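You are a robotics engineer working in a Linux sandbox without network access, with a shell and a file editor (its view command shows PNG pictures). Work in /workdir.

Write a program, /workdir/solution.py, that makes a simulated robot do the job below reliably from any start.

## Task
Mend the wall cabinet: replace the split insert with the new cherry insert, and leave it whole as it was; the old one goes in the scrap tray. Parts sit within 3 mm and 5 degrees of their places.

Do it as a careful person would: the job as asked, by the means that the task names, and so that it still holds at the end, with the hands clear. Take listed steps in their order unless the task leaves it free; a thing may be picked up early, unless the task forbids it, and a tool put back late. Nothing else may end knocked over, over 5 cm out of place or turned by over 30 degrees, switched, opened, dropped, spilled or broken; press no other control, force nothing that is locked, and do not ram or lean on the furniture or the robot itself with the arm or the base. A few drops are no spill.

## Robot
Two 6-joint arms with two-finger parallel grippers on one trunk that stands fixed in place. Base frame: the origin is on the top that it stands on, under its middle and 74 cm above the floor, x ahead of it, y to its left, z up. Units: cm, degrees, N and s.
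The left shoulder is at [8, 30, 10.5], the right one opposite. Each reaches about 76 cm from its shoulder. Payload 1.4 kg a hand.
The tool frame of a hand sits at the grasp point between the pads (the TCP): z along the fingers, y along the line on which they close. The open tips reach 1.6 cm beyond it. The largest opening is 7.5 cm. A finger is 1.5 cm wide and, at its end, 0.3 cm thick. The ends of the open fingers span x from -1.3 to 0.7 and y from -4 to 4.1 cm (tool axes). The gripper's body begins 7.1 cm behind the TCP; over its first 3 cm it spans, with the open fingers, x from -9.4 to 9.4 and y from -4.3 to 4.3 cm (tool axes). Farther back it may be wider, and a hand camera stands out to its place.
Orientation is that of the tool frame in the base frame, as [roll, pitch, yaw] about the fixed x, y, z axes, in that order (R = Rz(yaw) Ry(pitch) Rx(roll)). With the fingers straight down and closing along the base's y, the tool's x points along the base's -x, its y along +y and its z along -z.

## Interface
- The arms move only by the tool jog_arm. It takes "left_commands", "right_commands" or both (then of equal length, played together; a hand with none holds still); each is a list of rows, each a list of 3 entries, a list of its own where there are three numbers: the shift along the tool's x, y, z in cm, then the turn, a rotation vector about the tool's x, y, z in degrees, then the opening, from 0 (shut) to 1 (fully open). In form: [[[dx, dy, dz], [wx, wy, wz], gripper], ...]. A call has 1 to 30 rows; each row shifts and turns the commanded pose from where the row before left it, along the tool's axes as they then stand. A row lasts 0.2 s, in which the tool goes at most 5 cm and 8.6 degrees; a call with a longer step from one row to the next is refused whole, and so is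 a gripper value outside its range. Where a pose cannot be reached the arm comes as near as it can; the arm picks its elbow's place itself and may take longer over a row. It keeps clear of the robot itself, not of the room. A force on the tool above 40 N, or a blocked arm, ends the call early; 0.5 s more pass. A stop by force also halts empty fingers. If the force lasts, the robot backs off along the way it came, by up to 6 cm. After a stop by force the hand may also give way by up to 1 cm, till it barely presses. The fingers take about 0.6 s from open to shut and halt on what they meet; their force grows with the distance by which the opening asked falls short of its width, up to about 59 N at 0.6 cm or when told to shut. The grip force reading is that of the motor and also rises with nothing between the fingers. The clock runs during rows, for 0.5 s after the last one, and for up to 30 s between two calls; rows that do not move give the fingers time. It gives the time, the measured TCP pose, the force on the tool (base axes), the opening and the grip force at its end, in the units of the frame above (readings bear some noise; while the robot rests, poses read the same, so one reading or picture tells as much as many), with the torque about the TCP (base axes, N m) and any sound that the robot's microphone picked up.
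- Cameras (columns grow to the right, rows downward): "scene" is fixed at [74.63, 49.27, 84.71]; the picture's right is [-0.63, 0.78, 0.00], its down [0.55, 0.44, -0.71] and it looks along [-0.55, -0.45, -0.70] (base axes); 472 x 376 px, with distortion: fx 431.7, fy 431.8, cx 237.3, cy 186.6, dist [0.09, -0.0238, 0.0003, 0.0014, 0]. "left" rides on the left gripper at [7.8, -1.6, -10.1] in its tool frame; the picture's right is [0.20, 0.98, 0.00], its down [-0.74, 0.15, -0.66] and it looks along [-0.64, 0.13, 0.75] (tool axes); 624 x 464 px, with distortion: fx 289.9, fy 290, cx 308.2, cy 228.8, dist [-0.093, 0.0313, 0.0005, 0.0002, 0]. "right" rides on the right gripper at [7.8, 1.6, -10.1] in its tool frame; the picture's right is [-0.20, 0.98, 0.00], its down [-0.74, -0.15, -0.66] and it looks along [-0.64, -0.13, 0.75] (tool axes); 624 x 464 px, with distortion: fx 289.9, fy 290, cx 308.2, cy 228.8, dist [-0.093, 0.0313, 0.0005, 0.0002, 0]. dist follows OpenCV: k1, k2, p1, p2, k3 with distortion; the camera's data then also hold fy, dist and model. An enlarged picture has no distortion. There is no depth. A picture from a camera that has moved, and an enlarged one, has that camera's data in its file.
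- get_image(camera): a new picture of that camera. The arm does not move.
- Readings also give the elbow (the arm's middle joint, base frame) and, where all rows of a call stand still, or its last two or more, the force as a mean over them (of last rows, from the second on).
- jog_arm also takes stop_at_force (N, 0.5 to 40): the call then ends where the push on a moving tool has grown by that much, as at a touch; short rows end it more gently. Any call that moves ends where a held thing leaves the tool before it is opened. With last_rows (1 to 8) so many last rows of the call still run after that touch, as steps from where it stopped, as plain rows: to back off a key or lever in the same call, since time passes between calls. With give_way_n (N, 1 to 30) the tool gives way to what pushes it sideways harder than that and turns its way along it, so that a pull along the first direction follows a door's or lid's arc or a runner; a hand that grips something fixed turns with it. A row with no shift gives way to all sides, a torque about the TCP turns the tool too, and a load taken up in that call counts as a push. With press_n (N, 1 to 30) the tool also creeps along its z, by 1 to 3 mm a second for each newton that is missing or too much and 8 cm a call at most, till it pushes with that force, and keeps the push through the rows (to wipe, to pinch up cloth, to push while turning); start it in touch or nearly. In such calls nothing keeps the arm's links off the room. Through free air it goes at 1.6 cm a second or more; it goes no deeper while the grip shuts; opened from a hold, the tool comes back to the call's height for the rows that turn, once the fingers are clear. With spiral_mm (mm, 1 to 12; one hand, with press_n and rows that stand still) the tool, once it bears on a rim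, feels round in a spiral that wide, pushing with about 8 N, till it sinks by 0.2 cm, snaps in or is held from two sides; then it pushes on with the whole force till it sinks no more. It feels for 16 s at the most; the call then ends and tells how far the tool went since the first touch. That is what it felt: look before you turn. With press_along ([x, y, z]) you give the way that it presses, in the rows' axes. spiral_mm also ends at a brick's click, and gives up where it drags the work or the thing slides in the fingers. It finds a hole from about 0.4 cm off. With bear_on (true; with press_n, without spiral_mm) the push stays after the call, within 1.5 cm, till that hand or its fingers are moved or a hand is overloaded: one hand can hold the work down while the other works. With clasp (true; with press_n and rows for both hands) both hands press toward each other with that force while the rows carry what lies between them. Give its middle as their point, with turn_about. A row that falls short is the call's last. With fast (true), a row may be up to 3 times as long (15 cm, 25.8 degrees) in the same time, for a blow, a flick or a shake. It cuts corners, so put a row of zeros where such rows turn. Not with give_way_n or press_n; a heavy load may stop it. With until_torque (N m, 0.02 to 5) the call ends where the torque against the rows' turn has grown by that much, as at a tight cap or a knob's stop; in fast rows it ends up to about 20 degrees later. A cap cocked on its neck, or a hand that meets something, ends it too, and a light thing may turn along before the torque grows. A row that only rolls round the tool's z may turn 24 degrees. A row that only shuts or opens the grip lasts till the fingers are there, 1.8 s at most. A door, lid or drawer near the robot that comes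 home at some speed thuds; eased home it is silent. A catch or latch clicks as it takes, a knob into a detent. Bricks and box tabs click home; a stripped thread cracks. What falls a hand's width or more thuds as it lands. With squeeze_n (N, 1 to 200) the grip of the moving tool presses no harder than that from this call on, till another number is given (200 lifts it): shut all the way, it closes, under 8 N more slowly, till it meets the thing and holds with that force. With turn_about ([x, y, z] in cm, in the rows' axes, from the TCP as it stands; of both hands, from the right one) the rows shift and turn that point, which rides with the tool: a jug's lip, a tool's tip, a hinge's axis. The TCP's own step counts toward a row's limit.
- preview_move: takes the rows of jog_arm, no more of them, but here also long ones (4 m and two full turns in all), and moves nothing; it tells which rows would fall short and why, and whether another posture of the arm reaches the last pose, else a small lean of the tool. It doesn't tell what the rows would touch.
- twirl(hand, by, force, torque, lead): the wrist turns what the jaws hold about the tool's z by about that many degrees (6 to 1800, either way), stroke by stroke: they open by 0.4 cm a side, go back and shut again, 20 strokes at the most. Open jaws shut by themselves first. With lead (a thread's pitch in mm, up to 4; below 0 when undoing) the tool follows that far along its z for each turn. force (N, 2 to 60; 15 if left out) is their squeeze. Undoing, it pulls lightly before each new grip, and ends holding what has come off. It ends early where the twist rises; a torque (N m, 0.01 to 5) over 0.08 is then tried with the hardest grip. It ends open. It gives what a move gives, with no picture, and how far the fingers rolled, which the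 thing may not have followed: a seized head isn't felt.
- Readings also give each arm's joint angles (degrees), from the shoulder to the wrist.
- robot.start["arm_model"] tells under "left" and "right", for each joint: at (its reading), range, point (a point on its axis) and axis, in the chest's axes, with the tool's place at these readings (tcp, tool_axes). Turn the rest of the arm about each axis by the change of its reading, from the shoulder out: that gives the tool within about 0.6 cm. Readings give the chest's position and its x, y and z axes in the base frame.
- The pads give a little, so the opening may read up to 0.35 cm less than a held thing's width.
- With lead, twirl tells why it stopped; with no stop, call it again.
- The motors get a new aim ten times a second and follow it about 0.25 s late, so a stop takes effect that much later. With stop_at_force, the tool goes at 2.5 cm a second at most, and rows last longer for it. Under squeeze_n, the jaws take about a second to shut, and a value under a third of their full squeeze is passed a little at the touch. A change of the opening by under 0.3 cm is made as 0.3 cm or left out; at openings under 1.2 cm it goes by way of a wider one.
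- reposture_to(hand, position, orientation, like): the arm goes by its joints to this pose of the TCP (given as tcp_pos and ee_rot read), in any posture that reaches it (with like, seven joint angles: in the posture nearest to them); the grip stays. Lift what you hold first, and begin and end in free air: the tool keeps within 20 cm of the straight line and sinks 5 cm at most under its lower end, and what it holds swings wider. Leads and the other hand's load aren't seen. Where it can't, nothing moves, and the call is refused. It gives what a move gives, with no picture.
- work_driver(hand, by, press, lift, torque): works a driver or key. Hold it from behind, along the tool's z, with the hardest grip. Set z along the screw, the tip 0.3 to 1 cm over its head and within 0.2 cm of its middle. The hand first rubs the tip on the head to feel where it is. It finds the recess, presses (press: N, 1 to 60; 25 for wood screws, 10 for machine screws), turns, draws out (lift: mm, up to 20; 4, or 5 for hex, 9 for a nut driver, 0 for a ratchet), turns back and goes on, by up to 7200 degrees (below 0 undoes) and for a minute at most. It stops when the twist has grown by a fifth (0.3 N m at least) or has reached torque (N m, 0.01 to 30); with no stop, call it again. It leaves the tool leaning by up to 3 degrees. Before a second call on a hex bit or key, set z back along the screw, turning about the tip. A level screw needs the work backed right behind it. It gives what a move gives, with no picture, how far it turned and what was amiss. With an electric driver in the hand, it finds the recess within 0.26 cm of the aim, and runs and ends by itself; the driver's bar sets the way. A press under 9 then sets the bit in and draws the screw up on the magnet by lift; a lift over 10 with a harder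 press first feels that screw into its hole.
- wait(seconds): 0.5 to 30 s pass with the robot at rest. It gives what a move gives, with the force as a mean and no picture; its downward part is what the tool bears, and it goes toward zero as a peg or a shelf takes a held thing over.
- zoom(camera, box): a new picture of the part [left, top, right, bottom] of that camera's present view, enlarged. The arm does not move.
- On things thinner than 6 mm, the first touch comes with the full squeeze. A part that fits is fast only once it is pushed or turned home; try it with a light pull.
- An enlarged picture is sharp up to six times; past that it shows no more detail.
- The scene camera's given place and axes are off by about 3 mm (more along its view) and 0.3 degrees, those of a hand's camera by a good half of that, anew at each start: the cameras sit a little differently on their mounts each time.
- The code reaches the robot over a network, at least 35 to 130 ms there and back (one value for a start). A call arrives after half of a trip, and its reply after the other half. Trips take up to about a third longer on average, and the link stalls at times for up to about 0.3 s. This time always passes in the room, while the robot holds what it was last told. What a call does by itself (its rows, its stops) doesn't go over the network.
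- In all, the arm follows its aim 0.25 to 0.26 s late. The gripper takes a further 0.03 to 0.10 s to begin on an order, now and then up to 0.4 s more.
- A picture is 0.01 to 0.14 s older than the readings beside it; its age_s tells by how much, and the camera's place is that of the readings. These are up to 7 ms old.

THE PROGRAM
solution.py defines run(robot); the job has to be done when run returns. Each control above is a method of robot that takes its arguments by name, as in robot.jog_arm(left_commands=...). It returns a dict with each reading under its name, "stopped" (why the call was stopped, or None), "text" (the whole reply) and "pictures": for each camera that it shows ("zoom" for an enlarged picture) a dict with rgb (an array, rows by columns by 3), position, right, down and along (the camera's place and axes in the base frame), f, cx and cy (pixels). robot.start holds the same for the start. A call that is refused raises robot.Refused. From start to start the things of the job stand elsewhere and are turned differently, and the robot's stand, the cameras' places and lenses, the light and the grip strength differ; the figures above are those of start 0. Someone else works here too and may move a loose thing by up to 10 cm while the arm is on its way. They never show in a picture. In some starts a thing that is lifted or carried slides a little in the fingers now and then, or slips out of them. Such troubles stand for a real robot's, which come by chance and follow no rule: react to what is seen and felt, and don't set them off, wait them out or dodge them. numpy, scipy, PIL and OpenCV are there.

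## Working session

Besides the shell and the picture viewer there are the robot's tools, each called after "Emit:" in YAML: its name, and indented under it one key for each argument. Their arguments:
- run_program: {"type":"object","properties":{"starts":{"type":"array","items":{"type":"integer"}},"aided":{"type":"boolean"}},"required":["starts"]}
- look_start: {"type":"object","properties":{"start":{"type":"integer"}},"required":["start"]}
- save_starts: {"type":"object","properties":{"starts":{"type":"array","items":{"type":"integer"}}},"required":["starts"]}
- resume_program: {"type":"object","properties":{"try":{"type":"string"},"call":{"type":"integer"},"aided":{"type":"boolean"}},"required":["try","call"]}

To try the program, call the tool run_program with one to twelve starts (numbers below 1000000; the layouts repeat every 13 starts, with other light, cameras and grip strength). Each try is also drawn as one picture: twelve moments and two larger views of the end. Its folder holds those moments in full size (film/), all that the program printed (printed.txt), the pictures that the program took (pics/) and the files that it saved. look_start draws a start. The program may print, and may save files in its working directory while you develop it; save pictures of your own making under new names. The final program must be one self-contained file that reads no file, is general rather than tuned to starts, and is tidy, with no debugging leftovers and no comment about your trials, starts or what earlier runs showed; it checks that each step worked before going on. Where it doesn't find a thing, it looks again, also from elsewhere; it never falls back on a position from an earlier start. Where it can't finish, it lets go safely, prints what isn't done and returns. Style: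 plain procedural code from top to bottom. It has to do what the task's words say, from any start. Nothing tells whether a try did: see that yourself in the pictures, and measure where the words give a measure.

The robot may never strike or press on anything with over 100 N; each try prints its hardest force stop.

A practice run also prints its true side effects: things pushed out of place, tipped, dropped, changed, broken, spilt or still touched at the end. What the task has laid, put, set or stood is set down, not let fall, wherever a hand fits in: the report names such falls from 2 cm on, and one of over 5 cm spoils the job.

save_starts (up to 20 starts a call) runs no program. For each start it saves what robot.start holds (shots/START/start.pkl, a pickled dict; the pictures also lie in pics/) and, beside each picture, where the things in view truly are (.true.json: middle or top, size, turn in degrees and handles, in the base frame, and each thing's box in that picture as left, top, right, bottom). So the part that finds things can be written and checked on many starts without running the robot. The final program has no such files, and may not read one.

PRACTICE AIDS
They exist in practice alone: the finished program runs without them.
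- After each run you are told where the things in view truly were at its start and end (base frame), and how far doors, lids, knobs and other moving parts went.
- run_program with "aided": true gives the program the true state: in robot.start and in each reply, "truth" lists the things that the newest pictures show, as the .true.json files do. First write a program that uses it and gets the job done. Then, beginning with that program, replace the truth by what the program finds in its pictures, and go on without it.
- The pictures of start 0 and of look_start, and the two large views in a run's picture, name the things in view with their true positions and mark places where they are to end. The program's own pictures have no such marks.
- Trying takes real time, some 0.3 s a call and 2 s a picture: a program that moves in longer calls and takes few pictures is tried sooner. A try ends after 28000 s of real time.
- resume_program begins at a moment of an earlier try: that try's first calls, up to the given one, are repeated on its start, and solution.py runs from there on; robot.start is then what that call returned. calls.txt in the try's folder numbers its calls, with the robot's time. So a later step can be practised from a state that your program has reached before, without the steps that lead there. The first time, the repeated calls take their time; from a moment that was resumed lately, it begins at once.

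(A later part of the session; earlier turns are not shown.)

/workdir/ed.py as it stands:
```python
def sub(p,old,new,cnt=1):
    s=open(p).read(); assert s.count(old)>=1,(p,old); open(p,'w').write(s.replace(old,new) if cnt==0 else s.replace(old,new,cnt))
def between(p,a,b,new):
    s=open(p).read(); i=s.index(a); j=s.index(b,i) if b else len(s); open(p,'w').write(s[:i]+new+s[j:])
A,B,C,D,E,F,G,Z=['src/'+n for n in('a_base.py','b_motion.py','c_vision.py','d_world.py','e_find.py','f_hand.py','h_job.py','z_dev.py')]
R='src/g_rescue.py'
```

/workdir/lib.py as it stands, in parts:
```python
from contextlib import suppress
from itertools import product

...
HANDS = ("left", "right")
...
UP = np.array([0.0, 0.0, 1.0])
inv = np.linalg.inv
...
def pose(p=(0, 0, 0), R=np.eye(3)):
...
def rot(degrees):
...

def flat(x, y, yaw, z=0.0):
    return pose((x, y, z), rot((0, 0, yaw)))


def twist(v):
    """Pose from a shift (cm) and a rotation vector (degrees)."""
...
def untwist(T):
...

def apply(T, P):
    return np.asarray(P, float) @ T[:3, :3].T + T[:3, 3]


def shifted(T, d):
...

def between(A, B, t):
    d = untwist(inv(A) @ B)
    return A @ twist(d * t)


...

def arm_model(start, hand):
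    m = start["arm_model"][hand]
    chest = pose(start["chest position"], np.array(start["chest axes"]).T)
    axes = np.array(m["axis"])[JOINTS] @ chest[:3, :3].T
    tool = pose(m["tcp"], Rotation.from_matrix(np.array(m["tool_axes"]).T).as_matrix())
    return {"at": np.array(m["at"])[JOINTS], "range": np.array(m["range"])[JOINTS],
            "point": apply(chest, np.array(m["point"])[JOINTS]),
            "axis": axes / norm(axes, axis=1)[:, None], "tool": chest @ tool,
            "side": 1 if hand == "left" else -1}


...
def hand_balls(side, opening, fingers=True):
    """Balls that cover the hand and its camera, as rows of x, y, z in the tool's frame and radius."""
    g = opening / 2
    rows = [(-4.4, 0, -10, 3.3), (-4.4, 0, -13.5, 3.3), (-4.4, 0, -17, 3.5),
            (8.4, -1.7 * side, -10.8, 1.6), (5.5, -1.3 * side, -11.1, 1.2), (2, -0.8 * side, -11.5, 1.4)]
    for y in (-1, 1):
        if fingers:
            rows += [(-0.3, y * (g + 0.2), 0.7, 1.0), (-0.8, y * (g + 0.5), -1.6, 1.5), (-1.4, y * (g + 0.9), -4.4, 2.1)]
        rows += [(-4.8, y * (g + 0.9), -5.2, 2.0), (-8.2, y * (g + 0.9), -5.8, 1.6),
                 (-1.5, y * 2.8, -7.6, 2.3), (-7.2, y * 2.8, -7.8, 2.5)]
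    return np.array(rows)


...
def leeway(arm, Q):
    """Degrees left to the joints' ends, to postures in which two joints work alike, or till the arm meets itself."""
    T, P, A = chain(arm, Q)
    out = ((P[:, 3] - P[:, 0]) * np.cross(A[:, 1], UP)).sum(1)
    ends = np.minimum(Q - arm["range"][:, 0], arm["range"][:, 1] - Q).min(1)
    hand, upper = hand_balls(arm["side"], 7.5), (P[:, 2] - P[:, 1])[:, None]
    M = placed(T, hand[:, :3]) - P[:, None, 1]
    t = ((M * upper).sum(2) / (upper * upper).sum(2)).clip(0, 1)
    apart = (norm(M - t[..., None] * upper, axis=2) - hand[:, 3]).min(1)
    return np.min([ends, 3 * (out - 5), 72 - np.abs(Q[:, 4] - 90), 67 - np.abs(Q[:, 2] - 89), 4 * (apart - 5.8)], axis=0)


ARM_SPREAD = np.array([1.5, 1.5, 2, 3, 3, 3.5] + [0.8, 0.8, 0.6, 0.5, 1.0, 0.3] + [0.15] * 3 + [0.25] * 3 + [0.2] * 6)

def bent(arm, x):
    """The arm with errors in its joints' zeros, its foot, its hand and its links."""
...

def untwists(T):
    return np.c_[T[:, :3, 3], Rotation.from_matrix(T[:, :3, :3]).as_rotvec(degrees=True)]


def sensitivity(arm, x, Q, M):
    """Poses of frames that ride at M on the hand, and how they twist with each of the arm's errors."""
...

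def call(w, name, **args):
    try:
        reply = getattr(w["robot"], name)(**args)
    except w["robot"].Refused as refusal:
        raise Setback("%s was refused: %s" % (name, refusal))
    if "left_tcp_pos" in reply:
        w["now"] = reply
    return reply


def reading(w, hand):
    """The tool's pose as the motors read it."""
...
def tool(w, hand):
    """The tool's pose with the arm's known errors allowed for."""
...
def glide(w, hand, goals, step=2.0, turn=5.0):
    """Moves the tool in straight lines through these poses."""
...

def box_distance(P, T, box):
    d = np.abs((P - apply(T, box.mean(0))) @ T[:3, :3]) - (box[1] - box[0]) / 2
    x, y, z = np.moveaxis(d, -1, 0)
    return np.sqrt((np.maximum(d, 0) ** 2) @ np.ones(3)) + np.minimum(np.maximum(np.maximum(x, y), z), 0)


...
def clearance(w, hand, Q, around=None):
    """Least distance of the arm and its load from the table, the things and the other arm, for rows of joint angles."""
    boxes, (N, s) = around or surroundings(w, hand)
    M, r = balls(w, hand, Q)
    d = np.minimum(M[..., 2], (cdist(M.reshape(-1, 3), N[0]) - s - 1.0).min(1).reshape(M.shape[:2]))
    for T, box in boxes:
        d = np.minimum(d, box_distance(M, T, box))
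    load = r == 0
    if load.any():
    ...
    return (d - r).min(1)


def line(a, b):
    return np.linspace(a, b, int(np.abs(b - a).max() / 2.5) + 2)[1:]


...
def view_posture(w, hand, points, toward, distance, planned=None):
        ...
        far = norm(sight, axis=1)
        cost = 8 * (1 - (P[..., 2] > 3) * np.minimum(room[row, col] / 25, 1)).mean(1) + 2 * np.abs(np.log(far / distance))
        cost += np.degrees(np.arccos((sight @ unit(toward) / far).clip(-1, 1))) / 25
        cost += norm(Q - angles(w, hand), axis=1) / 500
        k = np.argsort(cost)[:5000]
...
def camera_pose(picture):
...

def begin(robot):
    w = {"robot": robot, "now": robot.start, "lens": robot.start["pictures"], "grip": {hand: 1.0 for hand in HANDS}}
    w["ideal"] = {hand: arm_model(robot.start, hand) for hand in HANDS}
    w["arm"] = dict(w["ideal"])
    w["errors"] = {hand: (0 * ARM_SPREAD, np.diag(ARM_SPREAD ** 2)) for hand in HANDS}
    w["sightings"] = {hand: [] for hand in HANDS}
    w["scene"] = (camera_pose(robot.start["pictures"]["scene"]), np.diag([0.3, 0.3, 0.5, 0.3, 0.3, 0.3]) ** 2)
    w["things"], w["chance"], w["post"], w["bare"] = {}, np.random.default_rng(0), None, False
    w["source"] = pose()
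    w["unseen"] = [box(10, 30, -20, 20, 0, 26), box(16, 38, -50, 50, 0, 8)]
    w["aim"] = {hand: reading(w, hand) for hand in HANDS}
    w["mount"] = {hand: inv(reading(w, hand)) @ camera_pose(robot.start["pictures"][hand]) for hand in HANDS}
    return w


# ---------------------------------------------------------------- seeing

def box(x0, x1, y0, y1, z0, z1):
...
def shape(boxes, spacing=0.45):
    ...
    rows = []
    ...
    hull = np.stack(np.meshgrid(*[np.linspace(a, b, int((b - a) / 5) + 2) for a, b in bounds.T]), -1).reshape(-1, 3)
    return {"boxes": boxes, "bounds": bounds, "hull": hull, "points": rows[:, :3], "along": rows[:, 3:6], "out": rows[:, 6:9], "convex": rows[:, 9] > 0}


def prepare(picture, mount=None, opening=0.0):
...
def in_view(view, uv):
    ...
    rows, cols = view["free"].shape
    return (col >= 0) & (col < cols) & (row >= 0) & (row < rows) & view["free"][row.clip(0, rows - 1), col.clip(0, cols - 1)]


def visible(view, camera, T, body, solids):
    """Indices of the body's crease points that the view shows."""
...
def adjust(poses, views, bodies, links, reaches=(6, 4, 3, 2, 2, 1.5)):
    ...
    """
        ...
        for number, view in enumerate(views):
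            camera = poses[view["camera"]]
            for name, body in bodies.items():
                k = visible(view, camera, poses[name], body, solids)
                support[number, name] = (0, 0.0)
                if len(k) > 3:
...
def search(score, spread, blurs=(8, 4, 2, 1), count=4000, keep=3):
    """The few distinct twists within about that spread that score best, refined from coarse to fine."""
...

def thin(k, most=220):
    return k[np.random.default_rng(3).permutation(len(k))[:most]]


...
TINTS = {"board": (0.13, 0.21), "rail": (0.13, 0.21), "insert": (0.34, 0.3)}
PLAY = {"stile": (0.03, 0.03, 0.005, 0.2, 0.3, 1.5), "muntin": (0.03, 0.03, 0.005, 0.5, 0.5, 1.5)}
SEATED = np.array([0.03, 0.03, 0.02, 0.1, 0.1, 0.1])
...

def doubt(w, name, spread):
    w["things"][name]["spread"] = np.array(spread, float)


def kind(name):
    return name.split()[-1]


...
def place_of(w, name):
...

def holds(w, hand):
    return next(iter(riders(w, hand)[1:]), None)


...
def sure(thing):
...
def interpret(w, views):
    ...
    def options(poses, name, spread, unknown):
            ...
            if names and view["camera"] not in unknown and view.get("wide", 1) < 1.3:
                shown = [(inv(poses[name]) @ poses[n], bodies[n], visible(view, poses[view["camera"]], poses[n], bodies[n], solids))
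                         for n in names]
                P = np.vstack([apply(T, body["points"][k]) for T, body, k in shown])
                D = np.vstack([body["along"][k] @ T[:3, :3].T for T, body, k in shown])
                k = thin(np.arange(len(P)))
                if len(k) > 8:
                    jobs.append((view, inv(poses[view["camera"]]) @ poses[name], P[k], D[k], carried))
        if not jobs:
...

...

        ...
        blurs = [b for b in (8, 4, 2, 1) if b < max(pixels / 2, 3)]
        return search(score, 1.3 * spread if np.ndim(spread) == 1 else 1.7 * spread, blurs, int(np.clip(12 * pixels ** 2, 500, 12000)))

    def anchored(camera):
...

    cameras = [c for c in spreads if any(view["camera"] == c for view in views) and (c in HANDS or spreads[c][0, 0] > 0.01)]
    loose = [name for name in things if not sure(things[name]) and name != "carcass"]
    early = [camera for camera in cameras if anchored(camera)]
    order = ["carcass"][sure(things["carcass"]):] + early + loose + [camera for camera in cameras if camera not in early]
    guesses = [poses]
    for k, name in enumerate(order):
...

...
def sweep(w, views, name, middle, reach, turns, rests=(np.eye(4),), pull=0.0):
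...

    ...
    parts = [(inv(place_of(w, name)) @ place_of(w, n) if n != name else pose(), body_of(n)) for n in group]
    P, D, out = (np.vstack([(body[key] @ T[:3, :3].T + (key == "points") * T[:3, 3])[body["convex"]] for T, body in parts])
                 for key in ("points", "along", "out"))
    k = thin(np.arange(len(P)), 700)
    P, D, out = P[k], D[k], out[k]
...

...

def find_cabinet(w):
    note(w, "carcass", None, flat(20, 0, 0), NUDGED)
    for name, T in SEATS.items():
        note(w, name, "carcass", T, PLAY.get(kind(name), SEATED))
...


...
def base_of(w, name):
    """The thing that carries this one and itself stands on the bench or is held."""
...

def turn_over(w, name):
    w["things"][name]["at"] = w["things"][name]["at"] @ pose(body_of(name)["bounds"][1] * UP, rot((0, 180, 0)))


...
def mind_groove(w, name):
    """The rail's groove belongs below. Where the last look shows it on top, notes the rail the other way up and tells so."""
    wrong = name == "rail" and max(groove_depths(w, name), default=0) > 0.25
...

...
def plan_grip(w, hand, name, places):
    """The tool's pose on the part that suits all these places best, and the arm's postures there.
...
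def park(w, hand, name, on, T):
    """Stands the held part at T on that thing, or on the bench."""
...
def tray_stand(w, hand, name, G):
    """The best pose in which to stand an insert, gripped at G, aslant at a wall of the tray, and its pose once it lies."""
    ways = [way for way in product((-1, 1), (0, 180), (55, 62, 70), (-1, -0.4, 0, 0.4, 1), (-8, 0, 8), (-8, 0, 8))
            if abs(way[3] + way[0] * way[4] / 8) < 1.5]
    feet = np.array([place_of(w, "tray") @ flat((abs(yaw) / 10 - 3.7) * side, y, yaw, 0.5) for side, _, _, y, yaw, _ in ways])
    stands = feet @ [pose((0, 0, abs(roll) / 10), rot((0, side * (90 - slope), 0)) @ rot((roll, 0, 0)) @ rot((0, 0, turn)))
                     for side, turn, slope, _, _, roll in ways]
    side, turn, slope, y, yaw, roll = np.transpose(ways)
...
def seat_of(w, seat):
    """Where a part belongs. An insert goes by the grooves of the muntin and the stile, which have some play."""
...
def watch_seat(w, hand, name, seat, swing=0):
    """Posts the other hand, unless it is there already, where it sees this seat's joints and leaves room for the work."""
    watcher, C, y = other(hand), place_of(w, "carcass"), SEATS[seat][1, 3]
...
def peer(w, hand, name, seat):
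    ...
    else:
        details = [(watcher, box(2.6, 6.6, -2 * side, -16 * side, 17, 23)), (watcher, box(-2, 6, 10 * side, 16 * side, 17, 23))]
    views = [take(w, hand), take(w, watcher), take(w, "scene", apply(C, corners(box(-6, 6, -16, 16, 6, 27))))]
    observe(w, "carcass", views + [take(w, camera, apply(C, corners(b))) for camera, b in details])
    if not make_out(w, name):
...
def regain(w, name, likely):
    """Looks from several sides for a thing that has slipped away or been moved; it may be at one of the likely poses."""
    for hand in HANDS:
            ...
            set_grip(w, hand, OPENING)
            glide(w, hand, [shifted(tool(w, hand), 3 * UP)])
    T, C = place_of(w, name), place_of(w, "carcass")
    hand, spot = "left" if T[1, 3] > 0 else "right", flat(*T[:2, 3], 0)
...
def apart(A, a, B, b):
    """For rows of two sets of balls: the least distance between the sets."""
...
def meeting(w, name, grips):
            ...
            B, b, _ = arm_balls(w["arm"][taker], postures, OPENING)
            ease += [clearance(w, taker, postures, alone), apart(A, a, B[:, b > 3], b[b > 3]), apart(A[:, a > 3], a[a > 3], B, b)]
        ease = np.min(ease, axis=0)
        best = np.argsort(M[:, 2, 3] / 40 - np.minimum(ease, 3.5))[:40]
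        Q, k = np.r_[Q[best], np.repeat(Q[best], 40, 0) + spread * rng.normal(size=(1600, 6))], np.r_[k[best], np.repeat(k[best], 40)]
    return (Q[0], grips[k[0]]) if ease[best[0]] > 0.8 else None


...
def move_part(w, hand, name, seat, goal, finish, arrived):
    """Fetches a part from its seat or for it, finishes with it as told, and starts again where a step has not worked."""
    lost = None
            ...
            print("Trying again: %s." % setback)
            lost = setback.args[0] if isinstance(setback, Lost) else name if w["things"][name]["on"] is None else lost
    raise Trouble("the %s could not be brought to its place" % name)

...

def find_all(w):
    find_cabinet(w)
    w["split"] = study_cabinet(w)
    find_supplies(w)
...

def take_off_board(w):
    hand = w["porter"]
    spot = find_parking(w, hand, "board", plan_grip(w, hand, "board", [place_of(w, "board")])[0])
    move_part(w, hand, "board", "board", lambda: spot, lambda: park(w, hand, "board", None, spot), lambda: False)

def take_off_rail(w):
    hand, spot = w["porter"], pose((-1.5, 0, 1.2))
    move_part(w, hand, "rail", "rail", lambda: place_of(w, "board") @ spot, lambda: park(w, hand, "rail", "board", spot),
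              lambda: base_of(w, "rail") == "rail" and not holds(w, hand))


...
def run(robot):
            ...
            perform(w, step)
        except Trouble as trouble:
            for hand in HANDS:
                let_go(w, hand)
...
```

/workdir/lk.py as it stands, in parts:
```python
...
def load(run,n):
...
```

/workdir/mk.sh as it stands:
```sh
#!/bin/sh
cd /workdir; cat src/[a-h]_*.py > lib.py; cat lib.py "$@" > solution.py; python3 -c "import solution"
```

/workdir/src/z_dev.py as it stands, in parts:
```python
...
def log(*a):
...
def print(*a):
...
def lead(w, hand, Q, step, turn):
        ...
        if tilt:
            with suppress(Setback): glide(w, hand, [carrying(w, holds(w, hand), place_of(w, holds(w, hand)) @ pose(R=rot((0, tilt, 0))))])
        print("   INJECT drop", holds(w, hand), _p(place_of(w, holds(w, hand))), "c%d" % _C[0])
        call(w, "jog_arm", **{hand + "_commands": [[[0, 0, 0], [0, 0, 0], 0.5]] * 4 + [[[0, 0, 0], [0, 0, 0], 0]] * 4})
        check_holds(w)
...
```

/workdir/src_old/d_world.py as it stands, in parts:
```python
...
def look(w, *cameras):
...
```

```bash
cd /workdir && cat > /tmp/e.py <<'EOF'
from ed import *
sub(A, '''from contextlib import suppress
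''', '''"""Mends the wall cabinet: board off, rail off, split insert to the tray, new insert in, rail on, board on.

Each thing is modelled as boxes whose edges are fitted to the pictures. The same fits show how the soft arms are bent
and how a part lies in the fingers, so every joint is lined up by sight. Units are cm and degrees, poses are 4 x 4
matrices, and the dict w holds all that is known of the robot and the bench. The job's steps stand at the end.
"""
from contextlib import suppress
''')
sub(A, '''            rows += [(-0.3, y * (g + 0.2), 0.7, 1.0), (-0.8, y * (g + 0.5), -1.6, 1.5), (-1.4, y * (g + 0.9), -4.4, 2.1)]
''', '''            rows += [(-0.3, y * (g + 0.2), 0.7, 1.0), (-0.8, y * (g + 0.5), -1.6, 1.5),
                     (-1.4, y * (g + 0.9), -4.4, 2.1)]
''')
sub(A, '''    return np.min([ends, 3 * (out - 5), 72 - np.abs(Q[:, 4] - 90), 67 - np.abs(Q[:, 2] - 89), 4 * (apart - 5.8)], axis=0)
''', '''    wrist, elbow = 72 - np.abs(Q[:, 4] - 90), 67 - np.abs(Q[:, 2] - 89)
    return np.min([ends, 3 * (out - 5), wrist, elbow, 4 * (apart - 5.8)], axis=0)
''')
sub(A, '''def arm_model(start, hand):
''', '''def arm_model(start, hand):
    """The arm's six moving joints and its tool, in the base frame."""
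''')
sub(A, '''def flat(x, y, yaw, z=0.0):
''', '''def flat(x, y, yaw, z=0.0):
    """The pose of something that stands level."""
''')
sub(A, '''def between(A, B, t):
    d = untwist(inv(A) @ B)
    return A @ twist(d * t)
''', '''def between(A, B, t):
    return A @ twist(t * untwist(inv(A) @ B))
''')
sub(A, '''def untwists(T):
    return np.c_[T[:, :3, 3], Rotation.from_matrix(T[:, :3, :3]).as_rotvec(degrees=True)]


''', '')
sub(A, '''def apply(T, P):''', '''def untwists(T):
    return np.c_[T[:, :3, 3], Rotation.from_matrix(T[:, :3, :3]).as_rotvec(degrees=True)]


def apply(T, P):''')
sub(A, '''ARM_SPREAD = ''', '''# How large the errors in bent() may be: the joints' zeros, the foot, the hand, the upper arm and the forearm.
ARM_SPREAD = ''')
sub(B, '''        cost = 8 * (1 - (P[..., 2] > 3) * np.minimum(room[row, col] / 25, 1)).mean(1) + 2 * np.abs(np.log(far / distance))
''', '''        cost = 8 * (1 - (P[..., 2] > 3) * np.minimum(room[row, col] / 25, 1)).mean(1)
        cost += 2 * np.abs(np.log(far / distance))
''')
sub(B, '''def call(w, name, **args):
''', '''def call(w, name, **args):
    """Uses one of the robot's controls and keeps its readings."""
''')
sub(B, '''def line(a, b):
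''', '''def line(a, b):
    """Rows of joint angles in small steps from a to b."""
''')
sub(B, '''def box_distance(P, T, box):
    d = np.abs((P - apply(T, box.mean(0))) @ T[:3, :3]) - (box[1] - box[0]) / 2
''', '''def box_distance(P, T, bounds):
    """How far the points lie outside a box that is placed at T; below zero inside it."""
    d = np.abs((P - apply(T, bounds.mean(0))) @ T[:3, :3]) - (bounds[1] - bounds[0]) / 2
''')
sub(B, '''    for T, box in boxes:
        d = np.minimum(d, box_distance(M, T, box))
''', '''    for T, bounds in boxes:
        d = np.minimum(d, box_distance(M, T, bounds))
''')
between(B, "def begin(", None, '''def begin(robot):
    """What is known before the first look."""
    start = robot.start
    w = {"robot": robot, "now": start, "lens": start["pictures"], "chance": np.random.default_rng(0),
         "ideal": {hand: arm_model(start, hand) for hand in HANDS},
         "errors": {hand: (0 * ARM_SPREAD, np.diag(ARM_SPREAD ** 2)) for hand in HANDS},
         "sightings": {hand: [] for hand in HANDS},
         "grip": {hand: 1.0 for hand in HANDS},
         "scene": (camera_pose(start["pictures"]["scene"]), np.diag([0.3, 0.3, 0.5, 0.3, 0.3, 0.3]) ** 2),
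         "things": {}, "post": None, "bare": False, "source": pose(),
         "unseen": [box(10, 30, -20, 20, 0, 26), box(16, 38, -50, 50, 0, 8)]}
    w["arm"] = dict(w["ideal"])
    w["aim"] = {hand: reading(w, hand) for hand in HANDS}
    w["mount"] = {hand: inv(reading(w, hand)) @ camera_pose(start["pictures"][hand]) for hand in HANDS}
    return w
''')
sub(C, '''    return {"boxes": boxes, "bounds": bounds, "hull": hull, "points": rows[:, :3], "along": rows[:, 3:6], "out": rows[:, 6:9], "convex": rows[:, 9] > 0}
''', '''    return {"boxes": boxes, "bounds": bounds, "hull": hull,
            "points": rows[:, :3], "along": rows[:, 3:6], "out": rows[:, 6:9], "convex": rows[:, 9] > 0}
''')
sub(C, '''    return (col >= 0) & (col < cols) & (row >= 0) & (row < rows) & view["free"][row.clip(0, rows - 1), col.clip(0, cols - 1)]
''', '''    within = (col >= 0) & (col < cols) & (row >= 0) & (row < rows)
    return within & view["free"][row.clip(0, rows - 1), col.clip(0, cols - 1)]
''')
sub(C, '''def thin(k, most=220):
    return k[np.random.default_rng(3).permutation(len(k))[:most]]
''', '''def thin(count, most):
    """At most so many of that many indices, well mixed."""
    return np.random.default_rng(3).permutation(count)[:most]
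''')
sub(D, "thin(np.arange(len(P)))", "thin(len(P), 220)")
sub(E, "thin(np.arange(len(P)), 700)", "thin(len(P), 700)")
sub(D, '''                shown = [(inv(poses[name]) @ poses[n], bodies[n], visible(view, poses[view["camera"]], poses[n], bodies[n], solids))
                         for n in names]
''', '''                camera = poses[view["camera"]]
                shown = [(inv(poses[name]) @ poses[n], bodies[n], visible(view, camera, poses[n], bodies[n], solids))
                         for n in names]
''')
sub(D, '''jobs.append((view, inv(poses[view["camera"]]) @ poses[name],''', '''jobs.append((view, inv(camera) @ poses[name],''')
sub(D, '''        return search(score, 1.3 * spread if np.ndim(spread) == 1 else 1.7 * spread, blurs, int(np.clip(12 * pixels ** 2, 500, 12000)))
''', '''        wider = 1.3 * spread if np.ndim(spread) == 1 else 1.7 * spread
        return search(score, wider, blurs, int(np.clip(12 * pixels ** 2, 500, 12000)))
''')
sub(D, '''    cameras = [c for c in spreads if any(view["camera"] == c for view in views) and (c in HANDS or spreads[c][0, 0] > 0.01)]
''', '''    used = [view["camera"] for view in views]
    cameras = [camera for camera in spreads if camera in used and (camera in HANDS or spreads[camera][0, 0] > 0.01)]
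''')
sub(D, '''    order = ["carcass"][sure(things["carcass"]):] + early + loose + [camera for camera in cameras if camera not in early]
''', '''    late = [camera for camera in cameras if camera not in early]
    order = ([] if sure(things["carcass"]) else ["carcass"]) + early + loose + late
''')
sub(D, '''PLAY = {''', '''# How far a thing may lie from where it is noted: shifts along its own axes, then turns about them.
PLAY = {''')
sub(D, '''def kind(name):''', '''def kind(name):''')
sub(D, '''def doubt(w, name, spread):
''', '''def doubt(w, name, spread):
    """Sets how far a thing may lie from where it is noted."""
''')
sub(D, '''def holds(w, hand):
''', '''def holds(w, hand):
    """The name of what the hand holds, if anything."""
''')
sub(E, '''    P, D, out = (np.vstack([(body[key] @ T[:3, :3].T + (key == "points") * T[:3, 3])[body["convex"]] for T, body in parts])
                 for key in ("points", "along", "out"))
''', '''    P = np.vstack([apply(T, body["points"][body["convex"]]) for T, body in parts])
    D, out = (np.vstack([body[key][body["convex"]] @ T[:3, :3].T for T, body in parts]) for key in ("along", "out"))
''')
sub(E, '''    """The rail's groove belongs below. Where the last look shows it on top, notes the rail the other way up and tells so."""''',
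 '''    """The rail's groove belongs below. Where the last look shows it on top, notes the rail the other way up."""''')
sub(E, '''def find_cabinet(w):
''', '''def find_cabinet(w):
    """Seeks the cabinet in the scene camera's view; where that fails, the hands are moved and it looks again."""
''')
sub(E, '''def turn_over(w, name):
''', '''def turn_over(w, name):
    """Notes a part the other way up, in the same space."""
''')
sub(F, '''    """The best pose in which to stand an insert, gripped at G, aslant at a wall of the tray, and its pose once it lies."""''',
 '''    """The best pose in which to stand an insert, gripped at G, aslant at a wall of the tray, and how it then lies."""''')
sub(F, '''    feet = np.array([place_of(w, "tray") @ flat((abs(yaw) / 10 - 3.7) * side, y, yaw, 0.5) for side, _, _, y, yaw, _ in ways])
    stands = feet @ [pose((0, 0, abs(roll) / 10), rot((0, side * (90 - slope), 0)) @ rot((roll, 0, 0)) @ rot((0, 0, turn)))
''', '''    feet = place_of(w, "tray") @ [flat((abs(yaw) / 10 - 3.7) * side, y, yaw, 0.5) for side, _, _, y, yaw, _ in ways]
    stands = feet @ [pose(abs(roll) / 10 * UP, rot((0, side * (90 - slope), 0)) @ rot((roll, 0, 0)) @ rot(turn * UP))
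''')
sub(F, '''    """Posts the other hand, unless it is there already, where it sees this seat's joints and leaves room for the work."""''',
 '''    """Posts the other hand, unless it is there, where it sees this seat's joints and leaves room for the work."""''')
sub(F, '''        details = [(watcher, box(2.6, 6.6, -2 * side, -16 * side, 17, 23)), (watcher, box(-2, 6, 10 * side, 16 * side, 17, 23))]
''', '''        details = [(watcher, box(2.6, 6.6, -2 * side, -16 * side, 17, 23)),
                   (watcher, box(-2, 6, 10 * side, 16 * side, 17, 23))]
''')
sub(R, '''    """Looks from several sides for a thing that has slipped away or been moved; it may be at one of the likely poses."""''',
 '''    """Looks from several sides for a thing that has slipped away or been moved, maybe to one of the likely poses."""''')
sub(R, '''            ease += [clearance(w, taker, postures, alone), apart(A, a, B[:, b > 3], b[b > 3]), apart(A[:, a > 3], a[a > 3], B, b)]
''', '''            ease += [apart(A, a, B[:, b > 3], b[b > 3]), apart(A[:, a > 3], a[a > 3], B, b),
                     clearance(w, taker, postures, alone)]
''')
sub(R, '''        Q, k = np.r_[Q[best], np.repeat(Q[best], 40, 0) + spread * rng.normal(size=(1600, 6))], np.r_[k[best], np.repeat(k[best], 40)]
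    return (Q[0], grips[k[0]]) if ease[best[0]] > 0.8 else None
''', '''        Q = np.r_[Q[best], np.repeat(Q[best], 40, 0) + spread * rng.normal(size=(40 * len(best), 6))]
        k = np.r_[k[best], np.repeat(k[best], 40)]
    return (Q[0], grips[k[0]]) if ease[best[0]] > 0.8 else None
''')
sub(R, '''    """Fetches a part from its seat or for it, finishes with it as told, and starts again where a step has not worked."""''',
 '''    """Fetches a part from its seat or for it and finishes with it as told; after a setback it starts again."""''')
sub(R, '''            lost = setback.args[0] if isinstance(setback, Lost) else name if w["things"][name]["on"] is None else lost
''', '''            if isinstance(setback, Lost):
                lost = setback.args[0]
            elif w["things"][name]["on"] is None:
                lost = name
''')
sub(R, '''            glide(w, hand, [shifted(tool(w, hand), 3 * UP)])
''', '''            with suppress(Setback):
                glide(w, hand, [shifted(tool(w, hand), 3 * UP)])
''')
sub(G, '''    move_part(w, hand, "rail", "rail", lambda: place_of(w, "board") @ spot, lambda: park(w, hand, "rail", "board", spot),
              lambda: base_of(w, "rail") == "rail" and not holds(w, hand))
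''', '''    move_part(w, hand, "rail", "rail", lambda: place_of(w, "board") @ spot,
              lambda: park(w, hand, "rail", "board", spot), lambda: w["things"]["rail"]["on"] is None)
''')
sub(G, '''def find_all(w):
''', '''def find_all(w):
    """The hand on the rack's side is to move the inserts, the other one the board and the rail."""
''')
sub(G, '''def take_off_board(w):
''', '''def take_off_board(w):
    """Lifts the top board off its dowels and lays it on bare bench."""
''')
sub(G, '''def take_off_rail(w):
''', '''def take_off_rail(w):
    """Lifts the top rail off its tenons and stands it on the board."""
''')
sub(G, '''        except Trouble as trouble:
''', '''        except (Trouble, ValueError, IndexError) as trouble:
''')
EOF
python3 /tmp/e.py; ./mk.sh; awk 'length>120 {print substr(FILENAME,5,1) FNR ":" $0}' src/[a-h]_*.py; python3 unused.py solution.py | head -5; wc -l solution.py; python3 t_fall.py 023_start301:501 024_start306:503; python3 - <<'EOF'
import sys; sys.path.insert(0,'/workdir')
import lib as S, pickle, numpy as np
np.set_printoptions(precision=2,suppress=True)
w=pickle.load(open('/workdir/runs/026_start316/cp_3.pkl','rb'))[0]
G=S.plan_grip(w,'left','left insert',[S.seat_of(w,'left insert')])[0]
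print(S.untwist(S.inv(S.place_of(w,'tray'))@S.tray_stand(w,'left','left insert',G)[0]))
print(issubclass(np.linalg.LinAlgError,ValueError))
EOF
grep -m1 tray_stand runs/026_start316/log.txt; grep -n -i "start\b\|trial\|debug\|run " solution.py | grep "#\|\"\"\"" | head
```

```text
global unused run
['aim', 'arm', 'balls', 'bare', 'c', 'camera', 'chance', 'errors', 'f', 'fit', 'fitter', 'free', 'grip', 'ideal', 'last', 'lens', 'mount', 'now', 'porter', 'post', 'robot', 'scene', 'sightings', 'source', 'split', 'things', 'tone', 'unseen', 'views', 'wide']
1961 solution.py
023_start301:501 board True (array([ 24.58, -62.54,   1.84]), (np.float64(726.274982888137), np.float64(0.8360051758267033))) [(24.0, -62.0, 1.9, 0.0, 0)] 7s
024_start306:503 new insert True (array([33.39, 13.34,  0.22]), (np.float64(219.51766201904223), np.float64(0.9154287191489819))) [(33.7, 13.2, 0.2, 84.0, 90)] 10s
[-3.7  0.   0.5 -0.  35.  -0. ]
True
   tray_stand [-3.7  0.   0.5 -0.  35.  -0. ]
```

```bash
cd /workdir && wc -l solution.py && python -c "import solution; print('ok')" && head -40 solution.py && md5sum solution.py
```

```text
1961 solution.py
ok
"""Mends the wall cabinet: board off, rail off, split insert to the tray, new insert in, rail on, board on.

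Each thing is modelled as boxes whose edges are fitted to the pictures. The same fits show how the soft arms are bent
and how a part lies in the fingers, so every joint is lined up by sight. Units are cm and degrees, poses are 4 x 4
matrices, and the dict w holds all that is known of the robot and the bench. The job's steps stand at the end.
"""
from contextlib import suppress
from itertools import product

import cv2
import numpy as np
from scipy.sparse.csgraph import dijkstra
from scipy.spatial.distance import cdist
from scipy.spatial.transform import Rotation

HANDS = ("left", "right")
JOINTS = [0, 1, 3, 4, 5, 6]
UP = np.array([0.0, 0.0, 1.0])
inv = np.linalg.inv
norm = np.linalg.norm


class Trouble(Exception):
    """The job cannot go on."""


class Setback(Trouble):
    """A step has not worked and may be tried again."""


class Lost(Setback):
    """The named thing has left the fingers or the place where it was."""

    def __str__(self):
        return "the %s is not where it was" % self.args[0]


# ---------------------------------------------------------------- poses

def pose(p=(0, 0, 0), R=np.eye(3)):
316faffefc09d04030ef7f9f70c9d220  solution.py
```

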